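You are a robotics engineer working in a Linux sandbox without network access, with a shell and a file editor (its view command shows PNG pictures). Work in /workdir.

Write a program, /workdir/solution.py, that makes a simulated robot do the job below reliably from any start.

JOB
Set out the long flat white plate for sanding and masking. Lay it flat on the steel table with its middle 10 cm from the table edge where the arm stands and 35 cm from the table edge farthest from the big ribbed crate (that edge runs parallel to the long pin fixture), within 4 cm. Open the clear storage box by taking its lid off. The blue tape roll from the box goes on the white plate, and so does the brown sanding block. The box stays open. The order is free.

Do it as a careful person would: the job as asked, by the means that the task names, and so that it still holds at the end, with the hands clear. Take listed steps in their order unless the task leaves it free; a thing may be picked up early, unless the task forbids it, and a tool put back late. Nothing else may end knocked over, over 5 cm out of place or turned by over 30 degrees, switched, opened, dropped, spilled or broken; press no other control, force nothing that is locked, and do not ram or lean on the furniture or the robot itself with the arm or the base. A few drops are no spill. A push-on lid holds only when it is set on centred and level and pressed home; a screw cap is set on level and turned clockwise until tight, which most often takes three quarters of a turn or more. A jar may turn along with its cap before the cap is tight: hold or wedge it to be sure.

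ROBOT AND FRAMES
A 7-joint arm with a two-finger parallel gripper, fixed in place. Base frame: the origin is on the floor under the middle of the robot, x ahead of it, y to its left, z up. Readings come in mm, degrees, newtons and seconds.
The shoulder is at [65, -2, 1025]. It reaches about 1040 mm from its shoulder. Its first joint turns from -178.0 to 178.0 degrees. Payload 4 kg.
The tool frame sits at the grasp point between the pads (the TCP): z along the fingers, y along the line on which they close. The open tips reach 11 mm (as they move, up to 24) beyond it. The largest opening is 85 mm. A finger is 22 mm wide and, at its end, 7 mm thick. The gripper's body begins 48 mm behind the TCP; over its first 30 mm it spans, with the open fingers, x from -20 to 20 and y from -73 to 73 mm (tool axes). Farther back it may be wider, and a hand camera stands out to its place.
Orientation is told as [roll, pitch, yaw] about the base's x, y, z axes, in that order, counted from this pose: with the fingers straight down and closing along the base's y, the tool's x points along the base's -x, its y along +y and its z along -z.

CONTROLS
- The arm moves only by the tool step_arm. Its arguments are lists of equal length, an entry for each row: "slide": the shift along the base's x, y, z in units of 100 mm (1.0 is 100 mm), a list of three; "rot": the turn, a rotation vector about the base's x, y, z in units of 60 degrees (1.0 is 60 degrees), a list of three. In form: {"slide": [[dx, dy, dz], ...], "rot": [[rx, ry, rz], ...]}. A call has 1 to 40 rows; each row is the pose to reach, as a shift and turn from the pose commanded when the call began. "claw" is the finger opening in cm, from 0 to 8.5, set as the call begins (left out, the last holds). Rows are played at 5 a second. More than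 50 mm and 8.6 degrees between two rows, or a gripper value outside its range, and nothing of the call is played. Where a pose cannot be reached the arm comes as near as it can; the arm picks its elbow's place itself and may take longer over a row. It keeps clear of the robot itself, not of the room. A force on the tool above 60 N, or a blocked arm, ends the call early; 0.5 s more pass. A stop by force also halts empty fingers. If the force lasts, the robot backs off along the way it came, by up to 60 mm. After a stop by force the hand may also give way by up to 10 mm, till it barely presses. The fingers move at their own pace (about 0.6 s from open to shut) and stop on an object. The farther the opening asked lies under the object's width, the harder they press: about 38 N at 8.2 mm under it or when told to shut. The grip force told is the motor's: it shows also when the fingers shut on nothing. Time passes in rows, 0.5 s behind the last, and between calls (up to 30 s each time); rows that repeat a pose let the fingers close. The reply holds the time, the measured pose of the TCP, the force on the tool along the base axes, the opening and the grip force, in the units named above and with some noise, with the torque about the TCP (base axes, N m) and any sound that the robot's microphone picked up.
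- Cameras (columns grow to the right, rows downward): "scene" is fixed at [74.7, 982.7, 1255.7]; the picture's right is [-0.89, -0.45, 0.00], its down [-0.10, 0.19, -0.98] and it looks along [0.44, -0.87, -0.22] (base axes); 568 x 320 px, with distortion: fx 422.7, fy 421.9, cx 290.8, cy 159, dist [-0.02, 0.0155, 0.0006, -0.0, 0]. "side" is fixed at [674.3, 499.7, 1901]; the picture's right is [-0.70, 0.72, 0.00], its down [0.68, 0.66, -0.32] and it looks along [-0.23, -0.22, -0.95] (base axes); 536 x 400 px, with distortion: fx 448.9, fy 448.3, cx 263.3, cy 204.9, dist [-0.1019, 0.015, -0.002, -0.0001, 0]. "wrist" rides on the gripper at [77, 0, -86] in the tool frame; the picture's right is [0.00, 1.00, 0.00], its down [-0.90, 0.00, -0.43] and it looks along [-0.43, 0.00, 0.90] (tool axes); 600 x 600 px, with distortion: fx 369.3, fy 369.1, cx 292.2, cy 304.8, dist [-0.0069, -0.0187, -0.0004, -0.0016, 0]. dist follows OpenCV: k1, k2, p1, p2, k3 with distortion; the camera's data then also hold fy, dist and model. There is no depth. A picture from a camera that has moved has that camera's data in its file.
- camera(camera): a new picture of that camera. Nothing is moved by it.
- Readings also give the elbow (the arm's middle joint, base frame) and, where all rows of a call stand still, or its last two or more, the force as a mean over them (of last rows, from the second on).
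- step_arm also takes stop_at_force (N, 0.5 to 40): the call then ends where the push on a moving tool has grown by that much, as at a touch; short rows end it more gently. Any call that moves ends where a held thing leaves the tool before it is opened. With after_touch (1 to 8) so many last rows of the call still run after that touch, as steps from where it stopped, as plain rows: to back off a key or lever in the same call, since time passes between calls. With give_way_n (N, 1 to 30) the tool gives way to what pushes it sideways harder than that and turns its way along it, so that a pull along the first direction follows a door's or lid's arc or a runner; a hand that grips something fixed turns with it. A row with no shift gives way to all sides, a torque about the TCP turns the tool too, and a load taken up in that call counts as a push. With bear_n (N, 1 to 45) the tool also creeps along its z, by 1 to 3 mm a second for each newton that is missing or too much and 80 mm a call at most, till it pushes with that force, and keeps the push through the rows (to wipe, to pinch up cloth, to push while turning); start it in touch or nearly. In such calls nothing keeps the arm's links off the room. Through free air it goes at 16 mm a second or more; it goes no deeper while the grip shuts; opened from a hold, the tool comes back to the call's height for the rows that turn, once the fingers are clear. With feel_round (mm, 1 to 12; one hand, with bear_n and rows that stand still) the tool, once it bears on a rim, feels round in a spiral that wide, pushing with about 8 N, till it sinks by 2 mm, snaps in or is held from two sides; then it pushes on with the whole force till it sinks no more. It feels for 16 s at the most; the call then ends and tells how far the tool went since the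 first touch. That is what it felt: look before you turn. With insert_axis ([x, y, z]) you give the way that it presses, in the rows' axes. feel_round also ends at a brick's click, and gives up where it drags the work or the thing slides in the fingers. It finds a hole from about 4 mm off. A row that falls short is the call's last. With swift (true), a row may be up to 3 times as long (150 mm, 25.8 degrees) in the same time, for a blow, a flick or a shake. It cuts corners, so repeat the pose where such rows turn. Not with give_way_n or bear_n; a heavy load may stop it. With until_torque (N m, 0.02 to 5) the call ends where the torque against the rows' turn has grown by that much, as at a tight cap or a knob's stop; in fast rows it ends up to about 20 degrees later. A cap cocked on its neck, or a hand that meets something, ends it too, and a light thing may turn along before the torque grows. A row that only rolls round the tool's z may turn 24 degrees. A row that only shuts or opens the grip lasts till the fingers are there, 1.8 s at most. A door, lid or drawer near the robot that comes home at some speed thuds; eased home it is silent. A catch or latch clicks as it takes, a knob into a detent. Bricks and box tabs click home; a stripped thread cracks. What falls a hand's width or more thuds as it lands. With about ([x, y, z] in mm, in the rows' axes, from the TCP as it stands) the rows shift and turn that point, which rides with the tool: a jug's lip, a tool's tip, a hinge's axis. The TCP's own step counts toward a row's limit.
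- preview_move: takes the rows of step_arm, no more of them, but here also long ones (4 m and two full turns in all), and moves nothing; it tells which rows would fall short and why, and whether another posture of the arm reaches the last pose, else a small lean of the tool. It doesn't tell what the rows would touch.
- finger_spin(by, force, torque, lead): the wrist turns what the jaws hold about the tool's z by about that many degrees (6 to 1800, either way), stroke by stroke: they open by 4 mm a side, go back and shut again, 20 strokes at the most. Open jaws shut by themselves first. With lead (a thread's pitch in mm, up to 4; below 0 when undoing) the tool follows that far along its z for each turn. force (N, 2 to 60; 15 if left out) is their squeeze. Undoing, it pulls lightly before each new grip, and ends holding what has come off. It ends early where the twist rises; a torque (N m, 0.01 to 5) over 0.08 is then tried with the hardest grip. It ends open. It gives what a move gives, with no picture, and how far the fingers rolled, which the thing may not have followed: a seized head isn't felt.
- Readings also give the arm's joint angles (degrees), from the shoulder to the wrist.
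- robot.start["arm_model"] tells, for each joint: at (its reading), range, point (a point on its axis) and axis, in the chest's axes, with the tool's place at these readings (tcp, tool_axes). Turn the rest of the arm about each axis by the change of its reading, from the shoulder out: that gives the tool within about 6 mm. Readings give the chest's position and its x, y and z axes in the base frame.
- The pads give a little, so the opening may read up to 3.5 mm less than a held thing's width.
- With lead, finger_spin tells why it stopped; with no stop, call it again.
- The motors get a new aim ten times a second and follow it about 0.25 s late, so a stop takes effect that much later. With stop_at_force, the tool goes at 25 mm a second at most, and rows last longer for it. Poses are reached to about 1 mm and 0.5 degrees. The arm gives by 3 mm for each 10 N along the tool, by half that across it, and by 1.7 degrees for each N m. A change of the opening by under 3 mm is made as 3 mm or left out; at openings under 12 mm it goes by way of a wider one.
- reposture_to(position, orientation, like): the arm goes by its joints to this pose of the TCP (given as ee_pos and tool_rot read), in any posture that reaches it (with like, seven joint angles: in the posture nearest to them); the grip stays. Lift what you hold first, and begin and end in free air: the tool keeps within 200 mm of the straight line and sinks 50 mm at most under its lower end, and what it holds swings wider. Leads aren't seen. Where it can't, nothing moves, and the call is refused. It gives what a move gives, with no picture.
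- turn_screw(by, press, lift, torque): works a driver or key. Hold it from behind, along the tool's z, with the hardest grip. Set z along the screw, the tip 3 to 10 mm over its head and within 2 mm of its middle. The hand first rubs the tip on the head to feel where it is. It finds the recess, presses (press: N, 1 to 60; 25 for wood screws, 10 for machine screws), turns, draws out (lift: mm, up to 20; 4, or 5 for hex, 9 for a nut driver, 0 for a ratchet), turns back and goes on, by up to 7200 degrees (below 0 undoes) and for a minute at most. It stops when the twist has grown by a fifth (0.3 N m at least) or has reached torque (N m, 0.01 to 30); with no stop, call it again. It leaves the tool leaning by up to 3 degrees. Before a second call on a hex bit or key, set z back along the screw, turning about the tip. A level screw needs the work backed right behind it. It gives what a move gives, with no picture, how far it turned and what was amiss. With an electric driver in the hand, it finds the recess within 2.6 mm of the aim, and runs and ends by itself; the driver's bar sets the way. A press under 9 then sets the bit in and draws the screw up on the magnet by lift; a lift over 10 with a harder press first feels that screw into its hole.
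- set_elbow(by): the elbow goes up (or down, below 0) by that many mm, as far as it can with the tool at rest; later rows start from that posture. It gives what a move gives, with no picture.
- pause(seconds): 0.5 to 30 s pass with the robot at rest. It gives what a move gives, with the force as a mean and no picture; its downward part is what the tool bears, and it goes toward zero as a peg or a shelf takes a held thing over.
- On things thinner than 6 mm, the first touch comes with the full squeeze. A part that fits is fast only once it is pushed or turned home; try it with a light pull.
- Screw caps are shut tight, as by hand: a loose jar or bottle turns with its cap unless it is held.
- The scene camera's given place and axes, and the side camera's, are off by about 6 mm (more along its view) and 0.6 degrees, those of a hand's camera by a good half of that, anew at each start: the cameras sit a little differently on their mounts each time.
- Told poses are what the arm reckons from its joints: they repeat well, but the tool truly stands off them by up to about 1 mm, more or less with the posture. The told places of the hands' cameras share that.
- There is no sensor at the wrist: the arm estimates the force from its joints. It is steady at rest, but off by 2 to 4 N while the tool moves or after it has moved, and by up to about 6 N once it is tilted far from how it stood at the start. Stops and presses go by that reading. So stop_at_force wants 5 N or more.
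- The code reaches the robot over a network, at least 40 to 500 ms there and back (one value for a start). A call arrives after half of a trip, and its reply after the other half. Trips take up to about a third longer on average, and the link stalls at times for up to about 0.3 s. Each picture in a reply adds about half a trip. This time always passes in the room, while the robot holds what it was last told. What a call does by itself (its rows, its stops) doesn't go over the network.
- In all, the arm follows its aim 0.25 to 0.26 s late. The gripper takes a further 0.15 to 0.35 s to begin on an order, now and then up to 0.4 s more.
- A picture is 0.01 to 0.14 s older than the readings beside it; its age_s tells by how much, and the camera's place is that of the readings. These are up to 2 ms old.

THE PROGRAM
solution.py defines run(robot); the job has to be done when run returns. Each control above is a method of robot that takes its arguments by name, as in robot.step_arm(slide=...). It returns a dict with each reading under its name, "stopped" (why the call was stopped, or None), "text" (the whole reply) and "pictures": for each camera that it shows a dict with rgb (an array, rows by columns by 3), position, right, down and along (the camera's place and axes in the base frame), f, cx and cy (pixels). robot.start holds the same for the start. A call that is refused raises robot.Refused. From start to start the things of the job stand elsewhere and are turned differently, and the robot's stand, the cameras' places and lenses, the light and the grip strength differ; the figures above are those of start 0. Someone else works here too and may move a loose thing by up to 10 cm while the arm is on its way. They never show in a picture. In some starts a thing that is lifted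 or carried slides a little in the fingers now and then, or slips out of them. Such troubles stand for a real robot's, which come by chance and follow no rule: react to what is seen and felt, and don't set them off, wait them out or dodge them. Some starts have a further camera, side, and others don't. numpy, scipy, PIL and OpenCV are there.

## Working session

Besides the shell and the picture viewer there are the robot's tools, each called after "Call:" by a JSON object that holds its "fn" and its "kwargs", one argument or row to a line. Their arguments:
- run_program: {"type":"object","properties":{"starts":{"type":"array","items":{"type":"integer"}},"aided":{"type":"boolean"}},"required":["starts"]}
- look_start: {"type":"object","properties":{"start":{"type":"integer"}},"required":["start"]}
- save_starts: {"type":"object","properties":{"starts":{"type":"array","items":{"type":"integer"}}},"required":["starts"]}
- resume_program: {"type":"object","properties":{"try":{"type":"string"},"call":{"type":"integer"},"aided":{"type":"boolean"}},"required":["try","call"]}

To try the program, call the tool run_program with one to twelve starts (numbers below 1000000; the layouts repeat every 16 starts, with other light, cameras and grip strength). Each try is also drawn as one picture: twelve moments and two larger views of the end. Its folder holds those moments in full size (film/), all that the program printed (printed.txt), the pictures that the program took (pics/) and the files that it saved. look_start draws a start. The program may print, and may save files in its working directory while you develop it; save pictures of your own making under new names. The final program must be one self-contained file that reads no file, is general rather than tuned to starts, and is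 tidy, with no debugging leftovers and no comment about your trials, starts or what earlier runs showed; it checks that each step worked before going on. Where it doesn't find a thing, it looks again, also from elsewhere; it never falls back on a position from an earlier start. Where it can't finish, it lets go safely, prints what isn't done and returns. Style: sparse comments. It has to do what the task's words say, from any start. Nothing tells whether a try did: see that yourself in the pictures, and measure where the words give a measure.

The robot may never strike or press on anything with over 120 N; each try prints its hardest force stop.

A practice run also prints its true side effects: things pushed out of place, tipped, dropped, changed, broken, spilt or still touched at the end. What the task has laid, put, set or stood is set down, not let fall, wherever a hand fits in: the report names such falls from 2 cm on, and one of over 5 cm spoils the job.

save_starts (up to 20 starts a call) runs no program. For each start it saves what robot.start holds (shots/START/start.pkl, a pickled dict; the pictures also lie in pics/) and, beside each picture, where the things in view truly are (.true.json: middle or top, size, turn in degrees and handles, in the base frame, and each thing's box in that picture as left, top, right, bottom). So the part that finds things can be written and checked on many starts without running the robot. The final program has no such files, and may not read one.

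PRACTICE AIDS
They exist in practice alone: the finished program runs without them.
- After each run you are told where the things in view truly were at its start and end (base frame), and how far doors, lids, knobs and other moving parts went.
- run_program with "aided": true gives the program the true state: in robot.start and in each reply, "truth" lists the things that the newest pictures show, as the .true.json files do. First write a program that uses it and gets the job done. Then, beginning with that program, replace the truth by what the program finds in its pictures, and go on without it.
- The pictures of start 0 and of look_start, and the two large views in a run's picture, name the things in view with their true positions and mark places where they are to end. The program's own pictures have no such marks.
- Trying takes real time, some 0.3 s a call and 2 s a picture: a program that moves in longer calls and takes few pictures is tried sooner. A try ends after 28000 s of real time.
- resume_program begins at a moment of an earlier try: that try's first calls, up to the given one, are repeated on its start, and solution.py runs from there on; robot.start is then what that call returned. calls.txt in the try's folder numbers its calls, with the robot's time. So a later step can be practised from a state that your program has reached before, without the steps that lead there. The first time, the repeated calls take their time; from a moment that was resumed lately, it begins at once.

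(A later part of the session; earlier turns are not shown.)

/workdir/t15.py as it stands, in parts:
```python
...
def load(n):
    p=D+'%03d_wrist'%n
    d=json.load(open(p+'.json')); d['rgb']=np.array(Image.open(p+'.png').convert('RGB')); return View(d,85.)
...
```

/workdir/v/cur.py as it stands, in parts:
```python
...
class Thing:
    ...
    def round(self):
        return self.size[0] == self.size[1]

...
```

View /workdir/v/f7c.png

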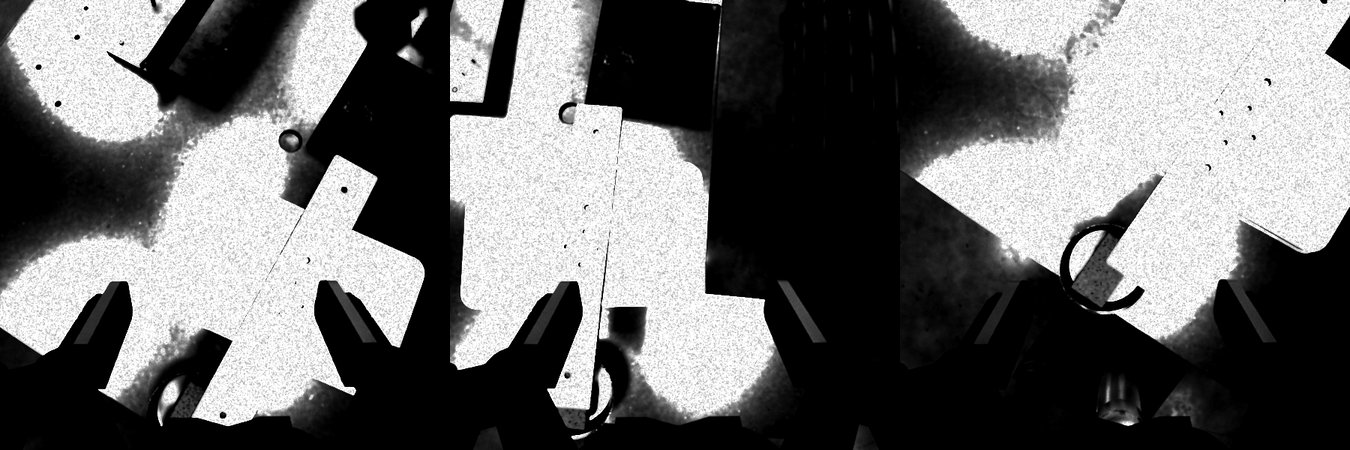

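```bash
cd /workdir && cat > t17.py <<'E'
import glob,numpy as np,sys
from PIL import Image
rows={}
for p in sorted(glob.glob('shots/*/pics/000_wrist.png'))+[p for p in sorted(glob.glob('runs/*/pics/000_wrist.png')) if int(p[5:8]) in (25,37,38,39,40,46,57,63,64)]:
    n=int(p.split('/')[1].split('start')[-1]); a=np.array(Image.open(p).convert('RGB')).astype(float)
    rows[n]=(a[585:598,250:340].mean(), a[500:540,20:50].mean(), (a[:400].min(axis=2)>=250).mean(), a.mean(), np.median(a))
print(len(rows))
for n,r in sorted(rows.items(),key=lambda x:-x[1][1])[:8]: print(n,n%16,np.round(r,2))
print(np.percentile(np.array(list(rows.values())),[0,5,50,95],axis=0).round(2))
print([(n,round(r[1])) for n,r in rows.items() if n%16==7])
E
python3 t17.py
```

```text
141
981323 11 [1.883e+01 5.631e+01 4.000e-02 1.175e+02 1.130e+02]
600119 7 [ 20.27  56.12   0.   106.55 103.  ]
372255 15 [2.3520e+01 5.4070e+01 1.1000e-01 1.4602e+02 1.5600e+02]
520007 7 [ 45.44  52.18   0.38 177.15 195.  ]
600039 7 [2.8290e+01 5.1450e+01 5.0000e-02 1.2122e+02 1.1200e+02]
520009 9 [1.677e+01 5.087e+01 1.000e-02 9.860e+01 9.000e+01]
658968 8 [2.1870e+01 5.0770e+01 2.0000e-02 1.0939e+02 1.0300e+02]
600263 7 [2.204e+01 5.013e+01 2.000e-02 1.314e+02 1.400e+02]
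[[1.3810e+01 1.2780e+01 0.0000e+00 8.5980e+01 8.2000e+01]
 [1.6800e+01 1.6980e+01 0.0000e+00 9.8600e+01 9.2000e+01]
 [2.2580e+01 2.4550e+01 0.0000e+00 1.1927e+02 1.1400e+02]
 [1.5446e+02 5.0130e+01 6.0000e-02 1.4319e+02 1.5200e+02]]
[(103, 26), (20007, 22), (520007, 52), (600007, 17), (600023, 17), (600039, 51), (600055, 22), (600071, 28), (600087, 21), (600103, 22), (600119, 56), (600135, 25), (600151, 19), (600167, 24), (600183, 38), (600199, 17), (600215, 23), (600231, 25), (600247, 31), (600263, 50), (600279, 19), (600295, 22), (7, 20), (327, 22), (8327, 49), (547847, 35), (410007, 25)]
```

```bash
cd /workdir && cat > t17.py <<'E'
import glob,numpy as np,sys,json
from PIL import Image
np.set_printoptions(suppress=True)
rows={}
for p in sorted(glob.glob('shots/*/pics/000_wrist.png'))+[p for p in sorted(glob.glob('runs/*/pics/000_wrist.png')) if int(p[5:8]) in (25,37,38,39,40,46,57,63,64) or int(p[5:8])>64]:
    n=int(p.split('/')[1].split('start')[-1]); a=np.array(Image.open(p).convert('RGB')).astype(float)
    j=json.load(open(p[:-3]+'json'))
    rows[n]=((a[:400].min(axis=2)>=250).mean(),np.median(a[450:500,60:110]),np.median(a[:400]),*j['position'])
print(len(rows))
for n,r in sorted(rows.items(),key=lambda x:-x[1][0])[:int(sys.argv[1])]: print(n,n%16,np.round(r,2))
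print(np.percentile(np.array(list(rows.values())),[0,5,50,95,100],axis=0).round(2))
E
python3 t17.py 8
```

```text
141
520007 7 [   0.38   43.    215.    298.7    21.3  1253.9 ]
8327 7 [   0.11   28.    181.    277.3   328.2  1253.7 ]
372255 15 [   0.11   27.    168.    298.4   229.3  1310.8 ]
11 11 [   0.09   23.    156.    270.8   145.3  1336.8 ]
323 3 [   0.08   25.    172.    339.9   193.1  1280.1 ]
520004 4 [   0.08   24.    163.    287.8    94.8  1254.1 ]
70000 0 [   0.07   29.    157.    298.9    13.9  1254.3 ]
10569 9 [   0.06   24.    154.    274.3   297.9  1281.3 ]
[[   0.     11.     90.     51.6  -172.6  1252.  ]
 [   0.     18.     99.     89.5  -102.9  1253.7 ]
 [   0.     23.    126.    281.5   167.   1254.2 ]
 [   0.06   33.    157.    333.3   337.2  1313.5 ]
 [   0.38   43.    215.    360.8   354.3  1346.2 ]]
```

```bash
cd /workdir && cmp solution.py final_v4.py && echo same && wc -l solution.py src/*.py && cat mk.sh && cat src/a_head.py src/c_eye.py
```

```text
same
  1239 solution.py
   149 src/a_head.py
    17 src/aided.py
   166 src/b_arm.py
   359 src/c_eye.py
   565 src/d_job.py
    90 src/dev.py
  2585 total
#!/bin/bash
# usage: mk.sh aided | dev | final
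cd /workdir/src
case $1 in
aided) cat a_head.py b_arm.py aided.py d_job.py dev.py > ../solution.py;;
dev) cat a_head.py b_arm.py c_eye.py d_job.py dev.py > ../solution.py;;
final) cat a_head.py b_arm.py c_eye.py d_job.py > ../solution.py;;
esac
python3 -m py_compile ../solution.py
"""Lay the white plate out, open the storage box, and put the tape roll and the sanding block on the plate.

Lengths are in mm and angles in degrees. A pose is [x, y, z, heading, lean, roll]: the heading points from
the fingers to the hand camera, the lean tips the fingers that way, and the roll tips them sideways.
"""
from contextlib import suppress
from dataclasses import dataclass, replace
from functools import cache
from itertools import chain, islice, product
from typing import NamedTuple

import cv2
import numpy as np
from scipy.ndimage import map_coordinates
from scipy.optimize import minimize
from scipy.spatial.transform import Rotation

TABLE_Z = 900.0
TABLE = (570.0, 960.0, 0.0)  # the part of the top that is free of fixtures
GOAL = (100.0, 350.0)  # from the near edge and from the edge farthest from the crate

PLATE = (460.0, 76.0, 6.0)
LID = (378.0, 224.0, 17.0)
BOX = (353.0, 207.0, 126.0)
TAPE = (74.0, 74.0, 24.0)
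BLOCK = (110.0, 62.0, 30.0)
DISH = (150.0, 150.0, 42.0)
LID_TOP = TABLE_Z + 135
LID_OVERHANG = 11.0  # beyond the box's wall
NAMES = {TABLE: 'table', PLATE: 'plate', LID: 'lid', BOX: 'box', TAPE: 'tape roll', BLOCK: 'sanding block',
         DISH: 'dish'}

SHOULDER = np.array([60.0, 0.0, 1025.0])
UPPER_ARM, FOREARM, HAND = 420.0, 314.0, 309.5
OPEN = 85.0
CAMERA_PLACE = np.array([76.5, 0.0, -85.7])
CAMERA_AIM = np.array([-0.29, 0.0, 0.957])
UP = np.array([0.0, 0.0, 1.0])
FLIP = np.diag([1.0, -1.0, -1.0])
ZERO_ROTATION = np.diag([-1.0, 1.0, -1.0])


class Trouble(Exception):
    """A step did not work out."""


class Refusal(Trouble):
    """The robot did not take on a move."""


class Crowded(Trouble):
    """A thing lies where the hand has no room to take it."""


def wrap(angle, period=360.0):
    return (angle + period / 2) % period - period / 2


def direction(angle):
    return np.array([np.cos(np.radians(angle)), np.sin(np.radians(angle))])


def azimuth(point):
    return np.degrees(np.arctan2(point[1] - SHOULDER[1], point[0] - SHOULDER[0]))


def facing(angle, wanted, period=180.0):
    """The equivalent of an angle that lies nearest to the wanted one."""
    return wanted + wrap(angle - wanted, period)


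@dataclass
class Thing:
    """A block or disc, placed by the middle of its top. Its length lies along the angle."""
    xy: np.ndarray
    top: float
    angle: float
    size: tuple
    slope: float = 0.0
    bank: float = 0.0

    @property
    def centre(self):
        return np.r_[self.xy, self.top]

    @property
    def frame(self):
        return Rotation.from_euler('ZYX', [self.angle, -self.slope, self.bank], degrees=True).as_matrix()

    @property
    def axes(self):
        return np.array([direction(self.angle), direction(self.angle + 90)])

    @property
    def round(self):
        return self.size[0] == self.size[1]

    @property
    def level(self):
        return replace(self, slope=0.0, bank=0.0)

    @property
    def tilt(self):
        return np.hypot(self.slope, self.bank)

    @property
    def peak(self):
        return self.top + np.abs(self.frame[2, :2]) @ self.size[:2] / 2

    @property
    def bottom(self):
        return self.top - self.size[2]

    def moved(self, shift):
        return replace(self, xy=self.xy + shift[:2], top=self.top + shift[2])

    def local(self, points):
        return (np.asarray(points)[..., :2] - self.xy) @ self.axes.T

    def world(self, points):
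        return np.asarray(points) @ self.axes + self.xy

    def distance(self, points):
        """Horizontal distance from the outline, below 0 inside it."""
        local = self.local(points)
        if self.round:
            return np.linalg.norm(local, axis=-1) - self.size[0] / 2
        beyond = np.abs(local) - np.array(self.size[:2]) / 2
        return np.linalg.norm(np.maximum(beyond, 0), axis=-1) + np.minimum(beyond.max(axis=-1), 0)

    def height(self, points):
        """The height of the top's plane above points, within the heights that the top has."""
        normal = self.frame[:, 2]
        rise = -(np.asarray(points)[..., :2] - self.xy) @ normal[:2] / normal[2]
        return np.minimum(self.top + rise, self.peak)

    def extent(self, axis):
        return np.abs(self.axes @ axis) @ self.size[:2] / 2

    def gap(self, other):
        """The least horizontal room between two things."""
        if other.round:
            return self.distance(other.xy) - other.size[0] / 2
        if self.round:
            return other.gap(self)
        return np.max([np.abs((self.xy - other.xy) @ axis) - self.extent(axis) - other.extent(axis)
                       for axis in (*self.axes, *other.axes)], axis=0)


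CAMERA_AXES = np.array([[0, 1, 0], [-0.9028, 0, -0.43], [-0.43, 0, 0.9028]])  # right, down, along
# Edges of the open right pad in the tool frame: start, end, and the way from dark to light.
PAD_EDGES = (((11, 44.3, -25), (11, 44.3, 3), (0, 1, 0)),
             ((11, 49.5, -25), (11, 49.5, -4), (0, -1, 0)),
             ((11, 45.0, -26.5), (11, 48.8, -26.5), (0, 0, 1)),
             ((-11, 42.5, -24), (-11, 42.5, 3), (-1, 0, 0)),
             ((-6, 42.5, 11), (6, 42.5, 11), (0, 0, 1)))
CELL = 4.0
AREA = np.array([[120.0, -360.0], [1120.0, 1200.0]])


def sample(image, pixels):
    return map_coordinates(image, [pixels[..., 1], pixels[..., 0]], order=1, mode='constant')


def blurred(image, sigma):
    return cv2.GaussianBlur(image, (0, 0), sigma)


def edge_field(image):
    """Edge strength from 0 to 1, as a complex number whose phase is twice the gradient's direction."""
    across, down = (cv2.Sobel(image, cv2.CV_32F, *order, scale=1 / 8) for order in ((1, 0), (0, 1)))
    power = (across ** 2 + down ** 2).mean(axis=2) + 9
    return np.dstack([(across ** 2 - down ** 2).mean(axis=2) / power, 2 * (across * down).mean(axis=2) / power])


def as_complex(field):
    return np.ascontiguousarray(field, np.float32).view(np.complex64)[..., 0]


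class View:
    """An undistorted picture of the hand camera, with the camera's place corrected by how it sits on its mount."""

    def __init__(self, picture, opening):
        self.lens = np.array([[picture['f'], 0, picture['cx']], [0, picture.get('fy', picture['f']), picture['cy']],
                              [0, 0, 1]])
        rgb = np.asarray(picture['rgb'], np.float32)
        self.shape = rgb.shape[:2]
        maps = cv2.initUndistortRectifyMap(self.lens, np.array(picture.get('dist', [0.0] * 5), float), None, self.lens,
                                           self.shape[::-1], cv2.CV_32FC1)
        self.rgb = blurred(cv2.remap(rgb, *maps, cv2.INTER_LINEAR, borderMode=cv2.BORDER_REPLICATE), 0.7)
        told = np.array([picture[name] for name in ('right', 'down', 'along')], float)
        self.tool = told.T @ CAMERA_AXES
        self.tcp = np.array(picture['position']) - self.tool @ CAMERA_PLACE
        logs = np.log(blurred(self.rgb, 1.5) + 12)
        self.colours = np.dstack([-np.diff(logs), logs.mean(axis=2)])  # red to green, green to blue, brightness
        self.opening = opening
        self.fields = {}

    def mount(self, error):
        self.origin = self.tcp + self.tool @ (CAMERA_PLACE + error[:3])
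        self.axes = CAMERA_AXES @ Rotation.from_rotvec(error[3:], degrees=True).as_matrix().T @ self.tool.T

    def project(self, points):
        image = (np.asarray(points) - self.origin) @ (self.lens @ self.axes).T
        return image[..., :2] / np.maximum(image[..., 2:], 1)

    def project_tool(self, points):
        return self.project(self.tcp + np.asarray(points) @ self.tool.T)

    def mask_hand(self):
        self.free = np.zeros(self.shape, np.float32)
        self.free[3:-3, 3:-3] = 1
        half, tip = self.opening / 2, tip_length(self.opening)
        parts = [[(x, side * y, z) for x in (-width, width) for y, z in corners] for side in (-1, 1)
                 for width, corners in ((12, [(half - 1, tip + 1), (half + 11, tip + 1), (half + 17, tip - 10),
                                              (half + 17, tip - 40), (half - 1, tip - 40)]),
                                        (15, [(half + 8, tip - 38), (half + 30, tip - 38), (80, -45), (80, -70),
                                              (half - 5, -70)]))]
        for part in parts + [list(product((-22, 22), (-40, 40), (-54, -70)))]:
            self.mask(self.project_tool(part))

    def hide(self, thing):
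        """Leave out of account what a thing covers."""
        corners = np.array(list(product((-0.5, 0.5), (-0.5, 0.5), [0]))) * np.add(thing.size, 8)
        self.mask(self.project(thing.centre + corners @ thing.frame.T))

    def mask(self, pixels):
        cv2.fillConvexPoly(self.free, cv2.convexHull(pixels.clip(-2e3, 2e3).astype(np.int32)), 0)
        self.fields = {}

    def field(self, sigma):
        if sigma not in self.fields:
            field = edge_field(self.rgb) * self.free[..., None]
            self.fields[sigma] = as_complex(blurred(field, sigma) * np.hypot(1, sigma / 1.5))
        return self.fields[sigma]

    def support(self, points, tangents, sigma):
        """How well the picture's edges follow a model at each point, and whether the point is in view."""
        pixels = self.project(points)
        way = (self.project(points + tangents) - pixels) @ [1, 1j]
        return -(sample(self.field(sigma), pixels) * np.conj(way) / (way + 1e-9)).real, sample(self.free, pixels)

    def tinted(self, tint):
        if tint not in self.fields:
            ratio = (self.colours[..., :2] - self.neutral) @ [1, 1j] / complex(*tint)
            bright = self.colours[..., 2] > np.median(self.colours[:350, :, 2]) - 0.7
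            self.fields[tint] = ((ratio.real > 0.7) & (np.abs(np.angle(ratio)) < 0.3) & bright) * self.free
        return self.fields[tint]

    def ground(self, pixel, z):
        ray = np.linalg.solve(self.lens @ self.axes, np.r_[pixel, 1])
        return (self.origin + ray * (z - self.origin[2]) / ray[2])[:2]

    def flatten(self, image, z, corner, cell, shape):
        """The picture laid onto a level plane: columns follow x and rows follow y."""
        plane = np.array([[cell, 0, corner[0]], [0, cell, corner[1]], [0, 0, z]]) - np.outer(self.origin, [0, 0, 1])
        return cv2.warpPerspective(image, self.lens @ self.axes @ plane, tuple(map(int, shape)),
                                   flags=cv2.INTER_LINEAR | cv2.WARP_INVERSE_MAP)


def mount_error(views):
    """How the camera sits on its mount (shift and turn), from where the open pads appear."""
    shares = np.linspace(0, 1, 8)[:, None]
    points, tangents, lighter = (np.vstack([part, part * [1, -1, 1]]) for part in np.concatenate(
        [np.broadcast_arrays(start + shares * (np.subtract(end, start)), np.subtract(end, start) / 20, way)
         for start, end, way in PAD_EDGES], axis=1))
    grey = np.log(np.median([view.rgb.mean(axis=2) for view in views], axis=0) + 15)
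    view = views[0]

    def cost(error, image, reach):
        view.mount(error * [1, 1, 1, 0.2, 0.2, 0.2])
        pixels = view.project_tool(points)
        normal = (view.project_tool(points + tangents) - pixels) @ [[0, 1], [-1, 0]]
        normal *= np.sign(((view.project_tool(points + lighter) - pixels) * normal).sum(axis=1, keepdims=True))
        normal *= reach / np.linalg.norm(normal, axis=1, keepdims=True)
        step = sample(image, pixels + normal) - sample(image, pixels - normal)
        return -np.tanh(2 * step).mean() + 2e-4 * error[:3] @ error[:3] + 2e-3 * error[3:] @ error[3:]

    soft = blurred(grey, 2.0)
    error = min((np.r_[shift, 0, 0, 0] for shift in product(np.arange(-7.5, 8, 1.5), repeat=3)),
                key=lambda guess: cost(guess, soft, 3))
    for image, reach in ((soft, 3), (grey, 1)):
        error = minimize(cost, error, (image, reach), method='BFGS', options=dict(eps=0.05, maxiter=30)).x
    return error * [1, 1, 1, 0.2, 0.2, 0.2]


class Eye:
    def __init__(self, arm):
        self.arm = arm
        self.error = self.neutral = None

    def look(self, *poses):
        """A view from each pose, or from where the hand is. The first views serve to calibrate the camera."""
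        views = []
            if pose is not None:
                self.arm.travel(pose)
            views.append(View(self.arm.picture(), self.arm.opening))
        if self.error is None:
            self.error = mount_error(views)
            self.neutral = np.median([view.colours[:300, :, :2] for view in views], axis=(0, 1, 2))
        for view in views:
            view.mount(self.error)
            view.mask_hand()
            view.neutral = self.neutral
        return views


def ring(radius, count, centre=(0, 0, 0)):
    """Points of a circle, each followed by its tangent."""
    spokes = np.c_[direction(np.arange(count) * 360 / count).T, np.zeros(count)]
    return np.c_[centre + radius * spokes, np.cross(UP, spokes)]


def rectangle(size, spacing, corner=4.0, z=0.0):
    rows = []
    for axis, side in product((0, 1), (-1, 1)):
        for place in np.linspace(-1, 1, int(size[axis] / spacing)) * (size[axis] / 2 - corner):
            row = np.zeros(6)
            row[[axis, 1 - axis, 2, 3 + axis]] = place, side * size[1 - axis] / 2, z, 1
            rows.append(row)
    return np.array(rows)


def grid(length, width, spacing):
    steps = (np.linspace(-size / 2, size / 2, int(size / spacing) + 1) for size in (length, width))
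    return np.array(list(product(*steps, [0])))


PLATE_HOLES = [ring(radius, 8, (side * x, side * y, 0)) for side in (-1, 1)
               for x, y, radius in ((185, 0, 5), (62, 0, 5), (25, 0, 3.4), (0, 25, 3.4))]
EDGES = {
    PLATE: np.vstack([rectangle((459, 74.6), 10), *PLATE_HOLES]),
    LID: np.vstack([rectangle((368, 219), 14, 25), rectangle((351, 202), 14, 20)]),
    BOX: np.vstack([rectangle((357, 211), 14, 22), rectangle((349, 203), 14, 20, -19)]),
    DISH: np.vstack([ring(74.5, 48, (0, 0, -3)), ring(63.5, 24, (0, 0, -30))]),
    TAPE: np.vstack([ring(38, 40), ring(24.3, 28)]),
    BLOCK: rectangle((110, 61.5), 4, 3, -2.5),
    TABLE: np.array([(0, -y, 0, 0, 1, 0) for y in range(8, 800, 12)] +
                    [(x, 0, 0, 1, 0, 0) for x in range(8, 450, 8)], float),
}
FACES = {TAPE: ring(31.5, 24)[:, :3], BLOCK: grid(96, 48, 16), LID: grid(330, 180, 8)}
TINTS = {TAPE: (-0.38, -0.41), BLOCK: (0.25, 0.36)}
# The merit from which a find counts, and that from which no better one is looked for.
MERITS = {PLATE: (0.52, 0.66), LID: (0.6, 0.82), BOX: (0.5, 0.7), DISH: (0.45, 0.6), TAPE: (0.5, 0.85),
          BLOCK: (0.55, 0.85), TABLE: (0.55, 0.75)}


def support(thing, views, sigma):
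    """The sum of the edge support over a thing's edge points in all views, and how many of them are in view."""
    frame, model = thing.frame, EDGES[thing.size]
    points, tangents = thing.centre + model[:, :3] @ frame.T, model[:, 3:] @ frame.T
    return np.sum([view.support(points, tangents, sigma) for view in views], axis=(0, 2))


def face_values(thing, view, image):
    """An image's values at the points of a thing's top that are in view."""
    pixels = view.project(thing.centre + FACES[thing.size] @ thing.frame.T)
    return sample(image, pixels)[sample(view.free, pixels) > 0.99]


def merit(thing, views):
    """How well the pictures show a thing at its place, from 0 to about 1."""
    total, count = support(thing, views, 1.0)
    value = total / max(count, 0.35 * len(EDGES[thing.size]))
    if thing.size in TINTS:
        tinted = np.concatenate([face_values(thing, view, view.tinted(TINTS[thing.size])) for view in views])
        return value * tinted.sum() / max(len(tinted), 0.4 * len(FACES[thing.size]))
    if thing.size == LID:  # nothing looks dark through it
        shades = [face_values(thing, view, view.colours[..., 2]) for view in views]
        dark = sum(np.sum(shade < np.median(shade) - 0.3) for shade in shades if len(shade))
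        return value * max(0.3, 1 - 5 * dark / max(1, sum(map(len, shades))))
    return value


def fit(thing, views, free, sigmas=(5.0, 2.5, 1.0)):
    """Move a thing onto the edges. The free values are x, y, angle, height, slope and bank, in that order."""
    lever = np.degrees(2 / np.array(thing.size[:2]))

    def moved(change):
        x, y, turn, rise, slope, bank = np.r_[change, np.zeros(6 - free)]
        return replace(thing, xy=thing.xy + (x, y), angle=thing.angle + turn * lever[0], top=thing.top + 2 * rise,
                       slope=thing.slope + 2 * slope * lever[0], bank=thing.bank + 2 * bank * lever[1])

    def cost(change, sigma):
        return -support(moved(change), views, sigma)[0] / len(EDGES[thing.size]) + 1e-5 * change @ change

    change = np.zeros(free)
    for sigma in sigmas:
        simplex = change + np.vstack([np.zeros(free), np.eye(free) * sigma])
        change = minimize(cost, change, (sigma,), method='Nelder-Mead',
                          options=dict(initial_simplex=simplex, xatol=0.1 * sigma, fatol=1.0)).x
    return moved(change)


def refined(start, views):
    """The best fit from a start: level, unless a tilt matches the pictures clearly better."""
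    if start.size in (TABLE, BOX, DISH):
        return fit(start, views, 3)
    flat = fit(start.level, views, 4)
    tipped = fit(fit(start, views, 6) if start.tilt else flat, views, 6, (2.5, 1.0))
    return tipped if merit(tipped, views) > merit(flat, views) + 0.05 else flat


class Search:
    """Tries a thing at every place of an area, on the pictures' edges as laid onto level planes."""

    def __init__(self, views, area, size):
        self.views, self.corner, self.model = views, area[0], EDGES[size]
        self.margin = int(np.linalg.norm(self.model[:, :3], axis=1).max() / CELL) + 2
        self.cells = ((area[1] - area[0]) / CELL).astype(int)
        self.layers = {}

    def layer(self, z):
        if z not in self.layers:
            shape = self.cells + 2 * self.margin
            where = z, self.corner - CELL * (self.margin + 0.25), CELL / 2, 2 * shape
            total, count = 0, 0
            for view in self.views:
                free = cv2.erode(view.flatten(view.free, *where), np.ones((3, 3)))
                total = total + edge_field(view.flatten(view.rgb, *where)) * free[..., None]
                count = count + free
            mean = cv2.resize(total / np.maximum(count, 1)[..., None], tuple(shape), interpolation=cv2.INTER_AREA)
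            self.layers[z] = cv2.split(blurred(mean, 0.8).astype(np.float32))
        return self.layers[z]

    def place(self, thing):
        """The best place for a thing at its given height and attitude, with its score."""
        frame = thing.frame
        points, ways = self.model[:, :3] @ frame.T, (self.model[:, 3:] @ frame.T)[:, :2] @ [1, 1j]
        heights = LID_TOP + 12 * np.round((thing.top + points[:, 2] - LID_TOP) / 12)
        cells = np.round(points[:, :2] / CELL).astype(int) + self.margin
        total = np.zeros(self.cells[::-1], np.float32)
        for (x, y), z, weights in zip(cells, heights, direction(2 * np.angle(ways, deg=True)).T):
            for plane, weight in zip(self.layer(z), weights):
                cv2.scaleAdd(plane[y:y + self.cells[1], x:x + self.cells[0]], -weight, total, total)
        row, column = np.unravel_index(total.argmax(), total.shape)
        return total[row, column], replace(thing, xy=self.corner + CELL * np.array([column, row]))

    def best(self, guesses, count):
        return distinct([thing for _, thing in sorted(map(self.place, guesses), key=lambda hit: -hit[0])], count)


def distinct(things, count):
    kept = []
    for thing in things:
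        if len(kept) < count and all(np.linalg.norm(thing.centre - other.centre) > 11 or
                                     abs(wrap(thing.angle - other.angle, 180)) > 7 or
                                     abs(thing.tilt - other.tilt) > 12 for other in kept):
            kept.append(thing)
    return kept


def patches(view, tint):
    """The middles of the largest patches of a tint."""
    mask = cv2.morphologyEx(view.tinted(tint).astype(np.uint8), cv2.MORPH_OPEN, np.ones((3, 3)))
    _, _, stats, middles = cv2.connectedComponentsWithStats(cv2.morphologyEx(mask, cv2.MORPH_CLOSE, np.ones((7, 7))))
    areas = stats[1:, cv2.CC_STAT_AREA]
    return [middles[index + 1] for index in np.argsort(-areas)[:3] if areas[index] > 250]


def tinted_starts(size, views):
    """Rounds of starts for the tape or the block, on the patches of its tint: first level, then tilted."""
    for tilts in ([(0, 0)], [(20, 0), (-20, 0), (0, 25), (0, -25), (45, 0), (-45, 0), (70, 0), (-70, 0)]):
        angles = range(0, 180, 10) if size == BLOCK or len(tilts) > 1 else [0]
        starts = []
        for view in views:
            for pixel in patches(view, TINTS[size]):
                middles = [Thing(view.ground(pixel, z), z, angle, size, *tilt) for angle in angles
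                           for z in TABLE_Z + np.arange(12, 150, 12) for tilt in tilts]
                guesses = [middle.moved(middle.frame[:, 2] * size[2] / 2) for middle in middles]
                starts += distinct(sorted(guesses, key=lambda guess: -support(guess, views, 4.0)[0]), 3)
        yield distinct(sorted(starts, key=lambda start: -merit(fit(start, views, 4, (4.0,)), views)), 5)


def outline_starts(size, views, near):
    """Rounds of starts for the large things, from a search for their edges: first level, then leaning."""
    search = Search(views, np.array([near.xy - 300, near.xy + 300]) if near else AREA, size)
    origin = np.zeros(2)
    tops = [TABLE_Z + size[2]] + {PLATE: [LID_TOP + PLATE[2]], LID: [LID_TOP]}.get(size, [])
    angles = {TABLE: np.arange(-12, 12.1, 1.5), DISH: [0]}.get(size, range(0, 180, 3))
    yield search.best([Thing(origin, top, angle, size) for top in tops for angle in angles], 4)
    if size == PLATE:
        leaning = [Thing(origin, rest, angle, size, slope) for rest in (TABLE_Z, TABLE_Z + 40)
                   for angle in range(0, 360, 4) for slope in (6, 14, 22, 31)]
    elif size == LID and near:
        leaning = [Thing(origin, TABLE_Z, angle, size, slope, bank) for angle in range(0, 180, 4)
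                   for slope in range(-27, 28, 9) for bank in range(-36, 37, 12) if 12 < np.hypot(slope, bank) < 42]
    else:
        return
    yield search.best([replace(thing, top=thing.peak + size[2]) for thing in leaning], 6)


def find(size, views, near=None, searches=2):
    """Where the pictures show a thing, or None. It is tried near a given place before any search."""
    enough, certain = MERITS[size]
    rounds = tinted_starts(size, views) if size in TINTS else outline_starts(size, views, near)
    best, highest = None, enough
    for starts in chain([[near]] if near else [], islice(rounds, searches)):
        for thing in (refined(start, views) for start in starts):
            value = merit(thing, views)
            if value > highest and thing.bottom > TABLE_Z - 15:
                best, highest = thing, value
        if highest > certain:
            break
    return best
```

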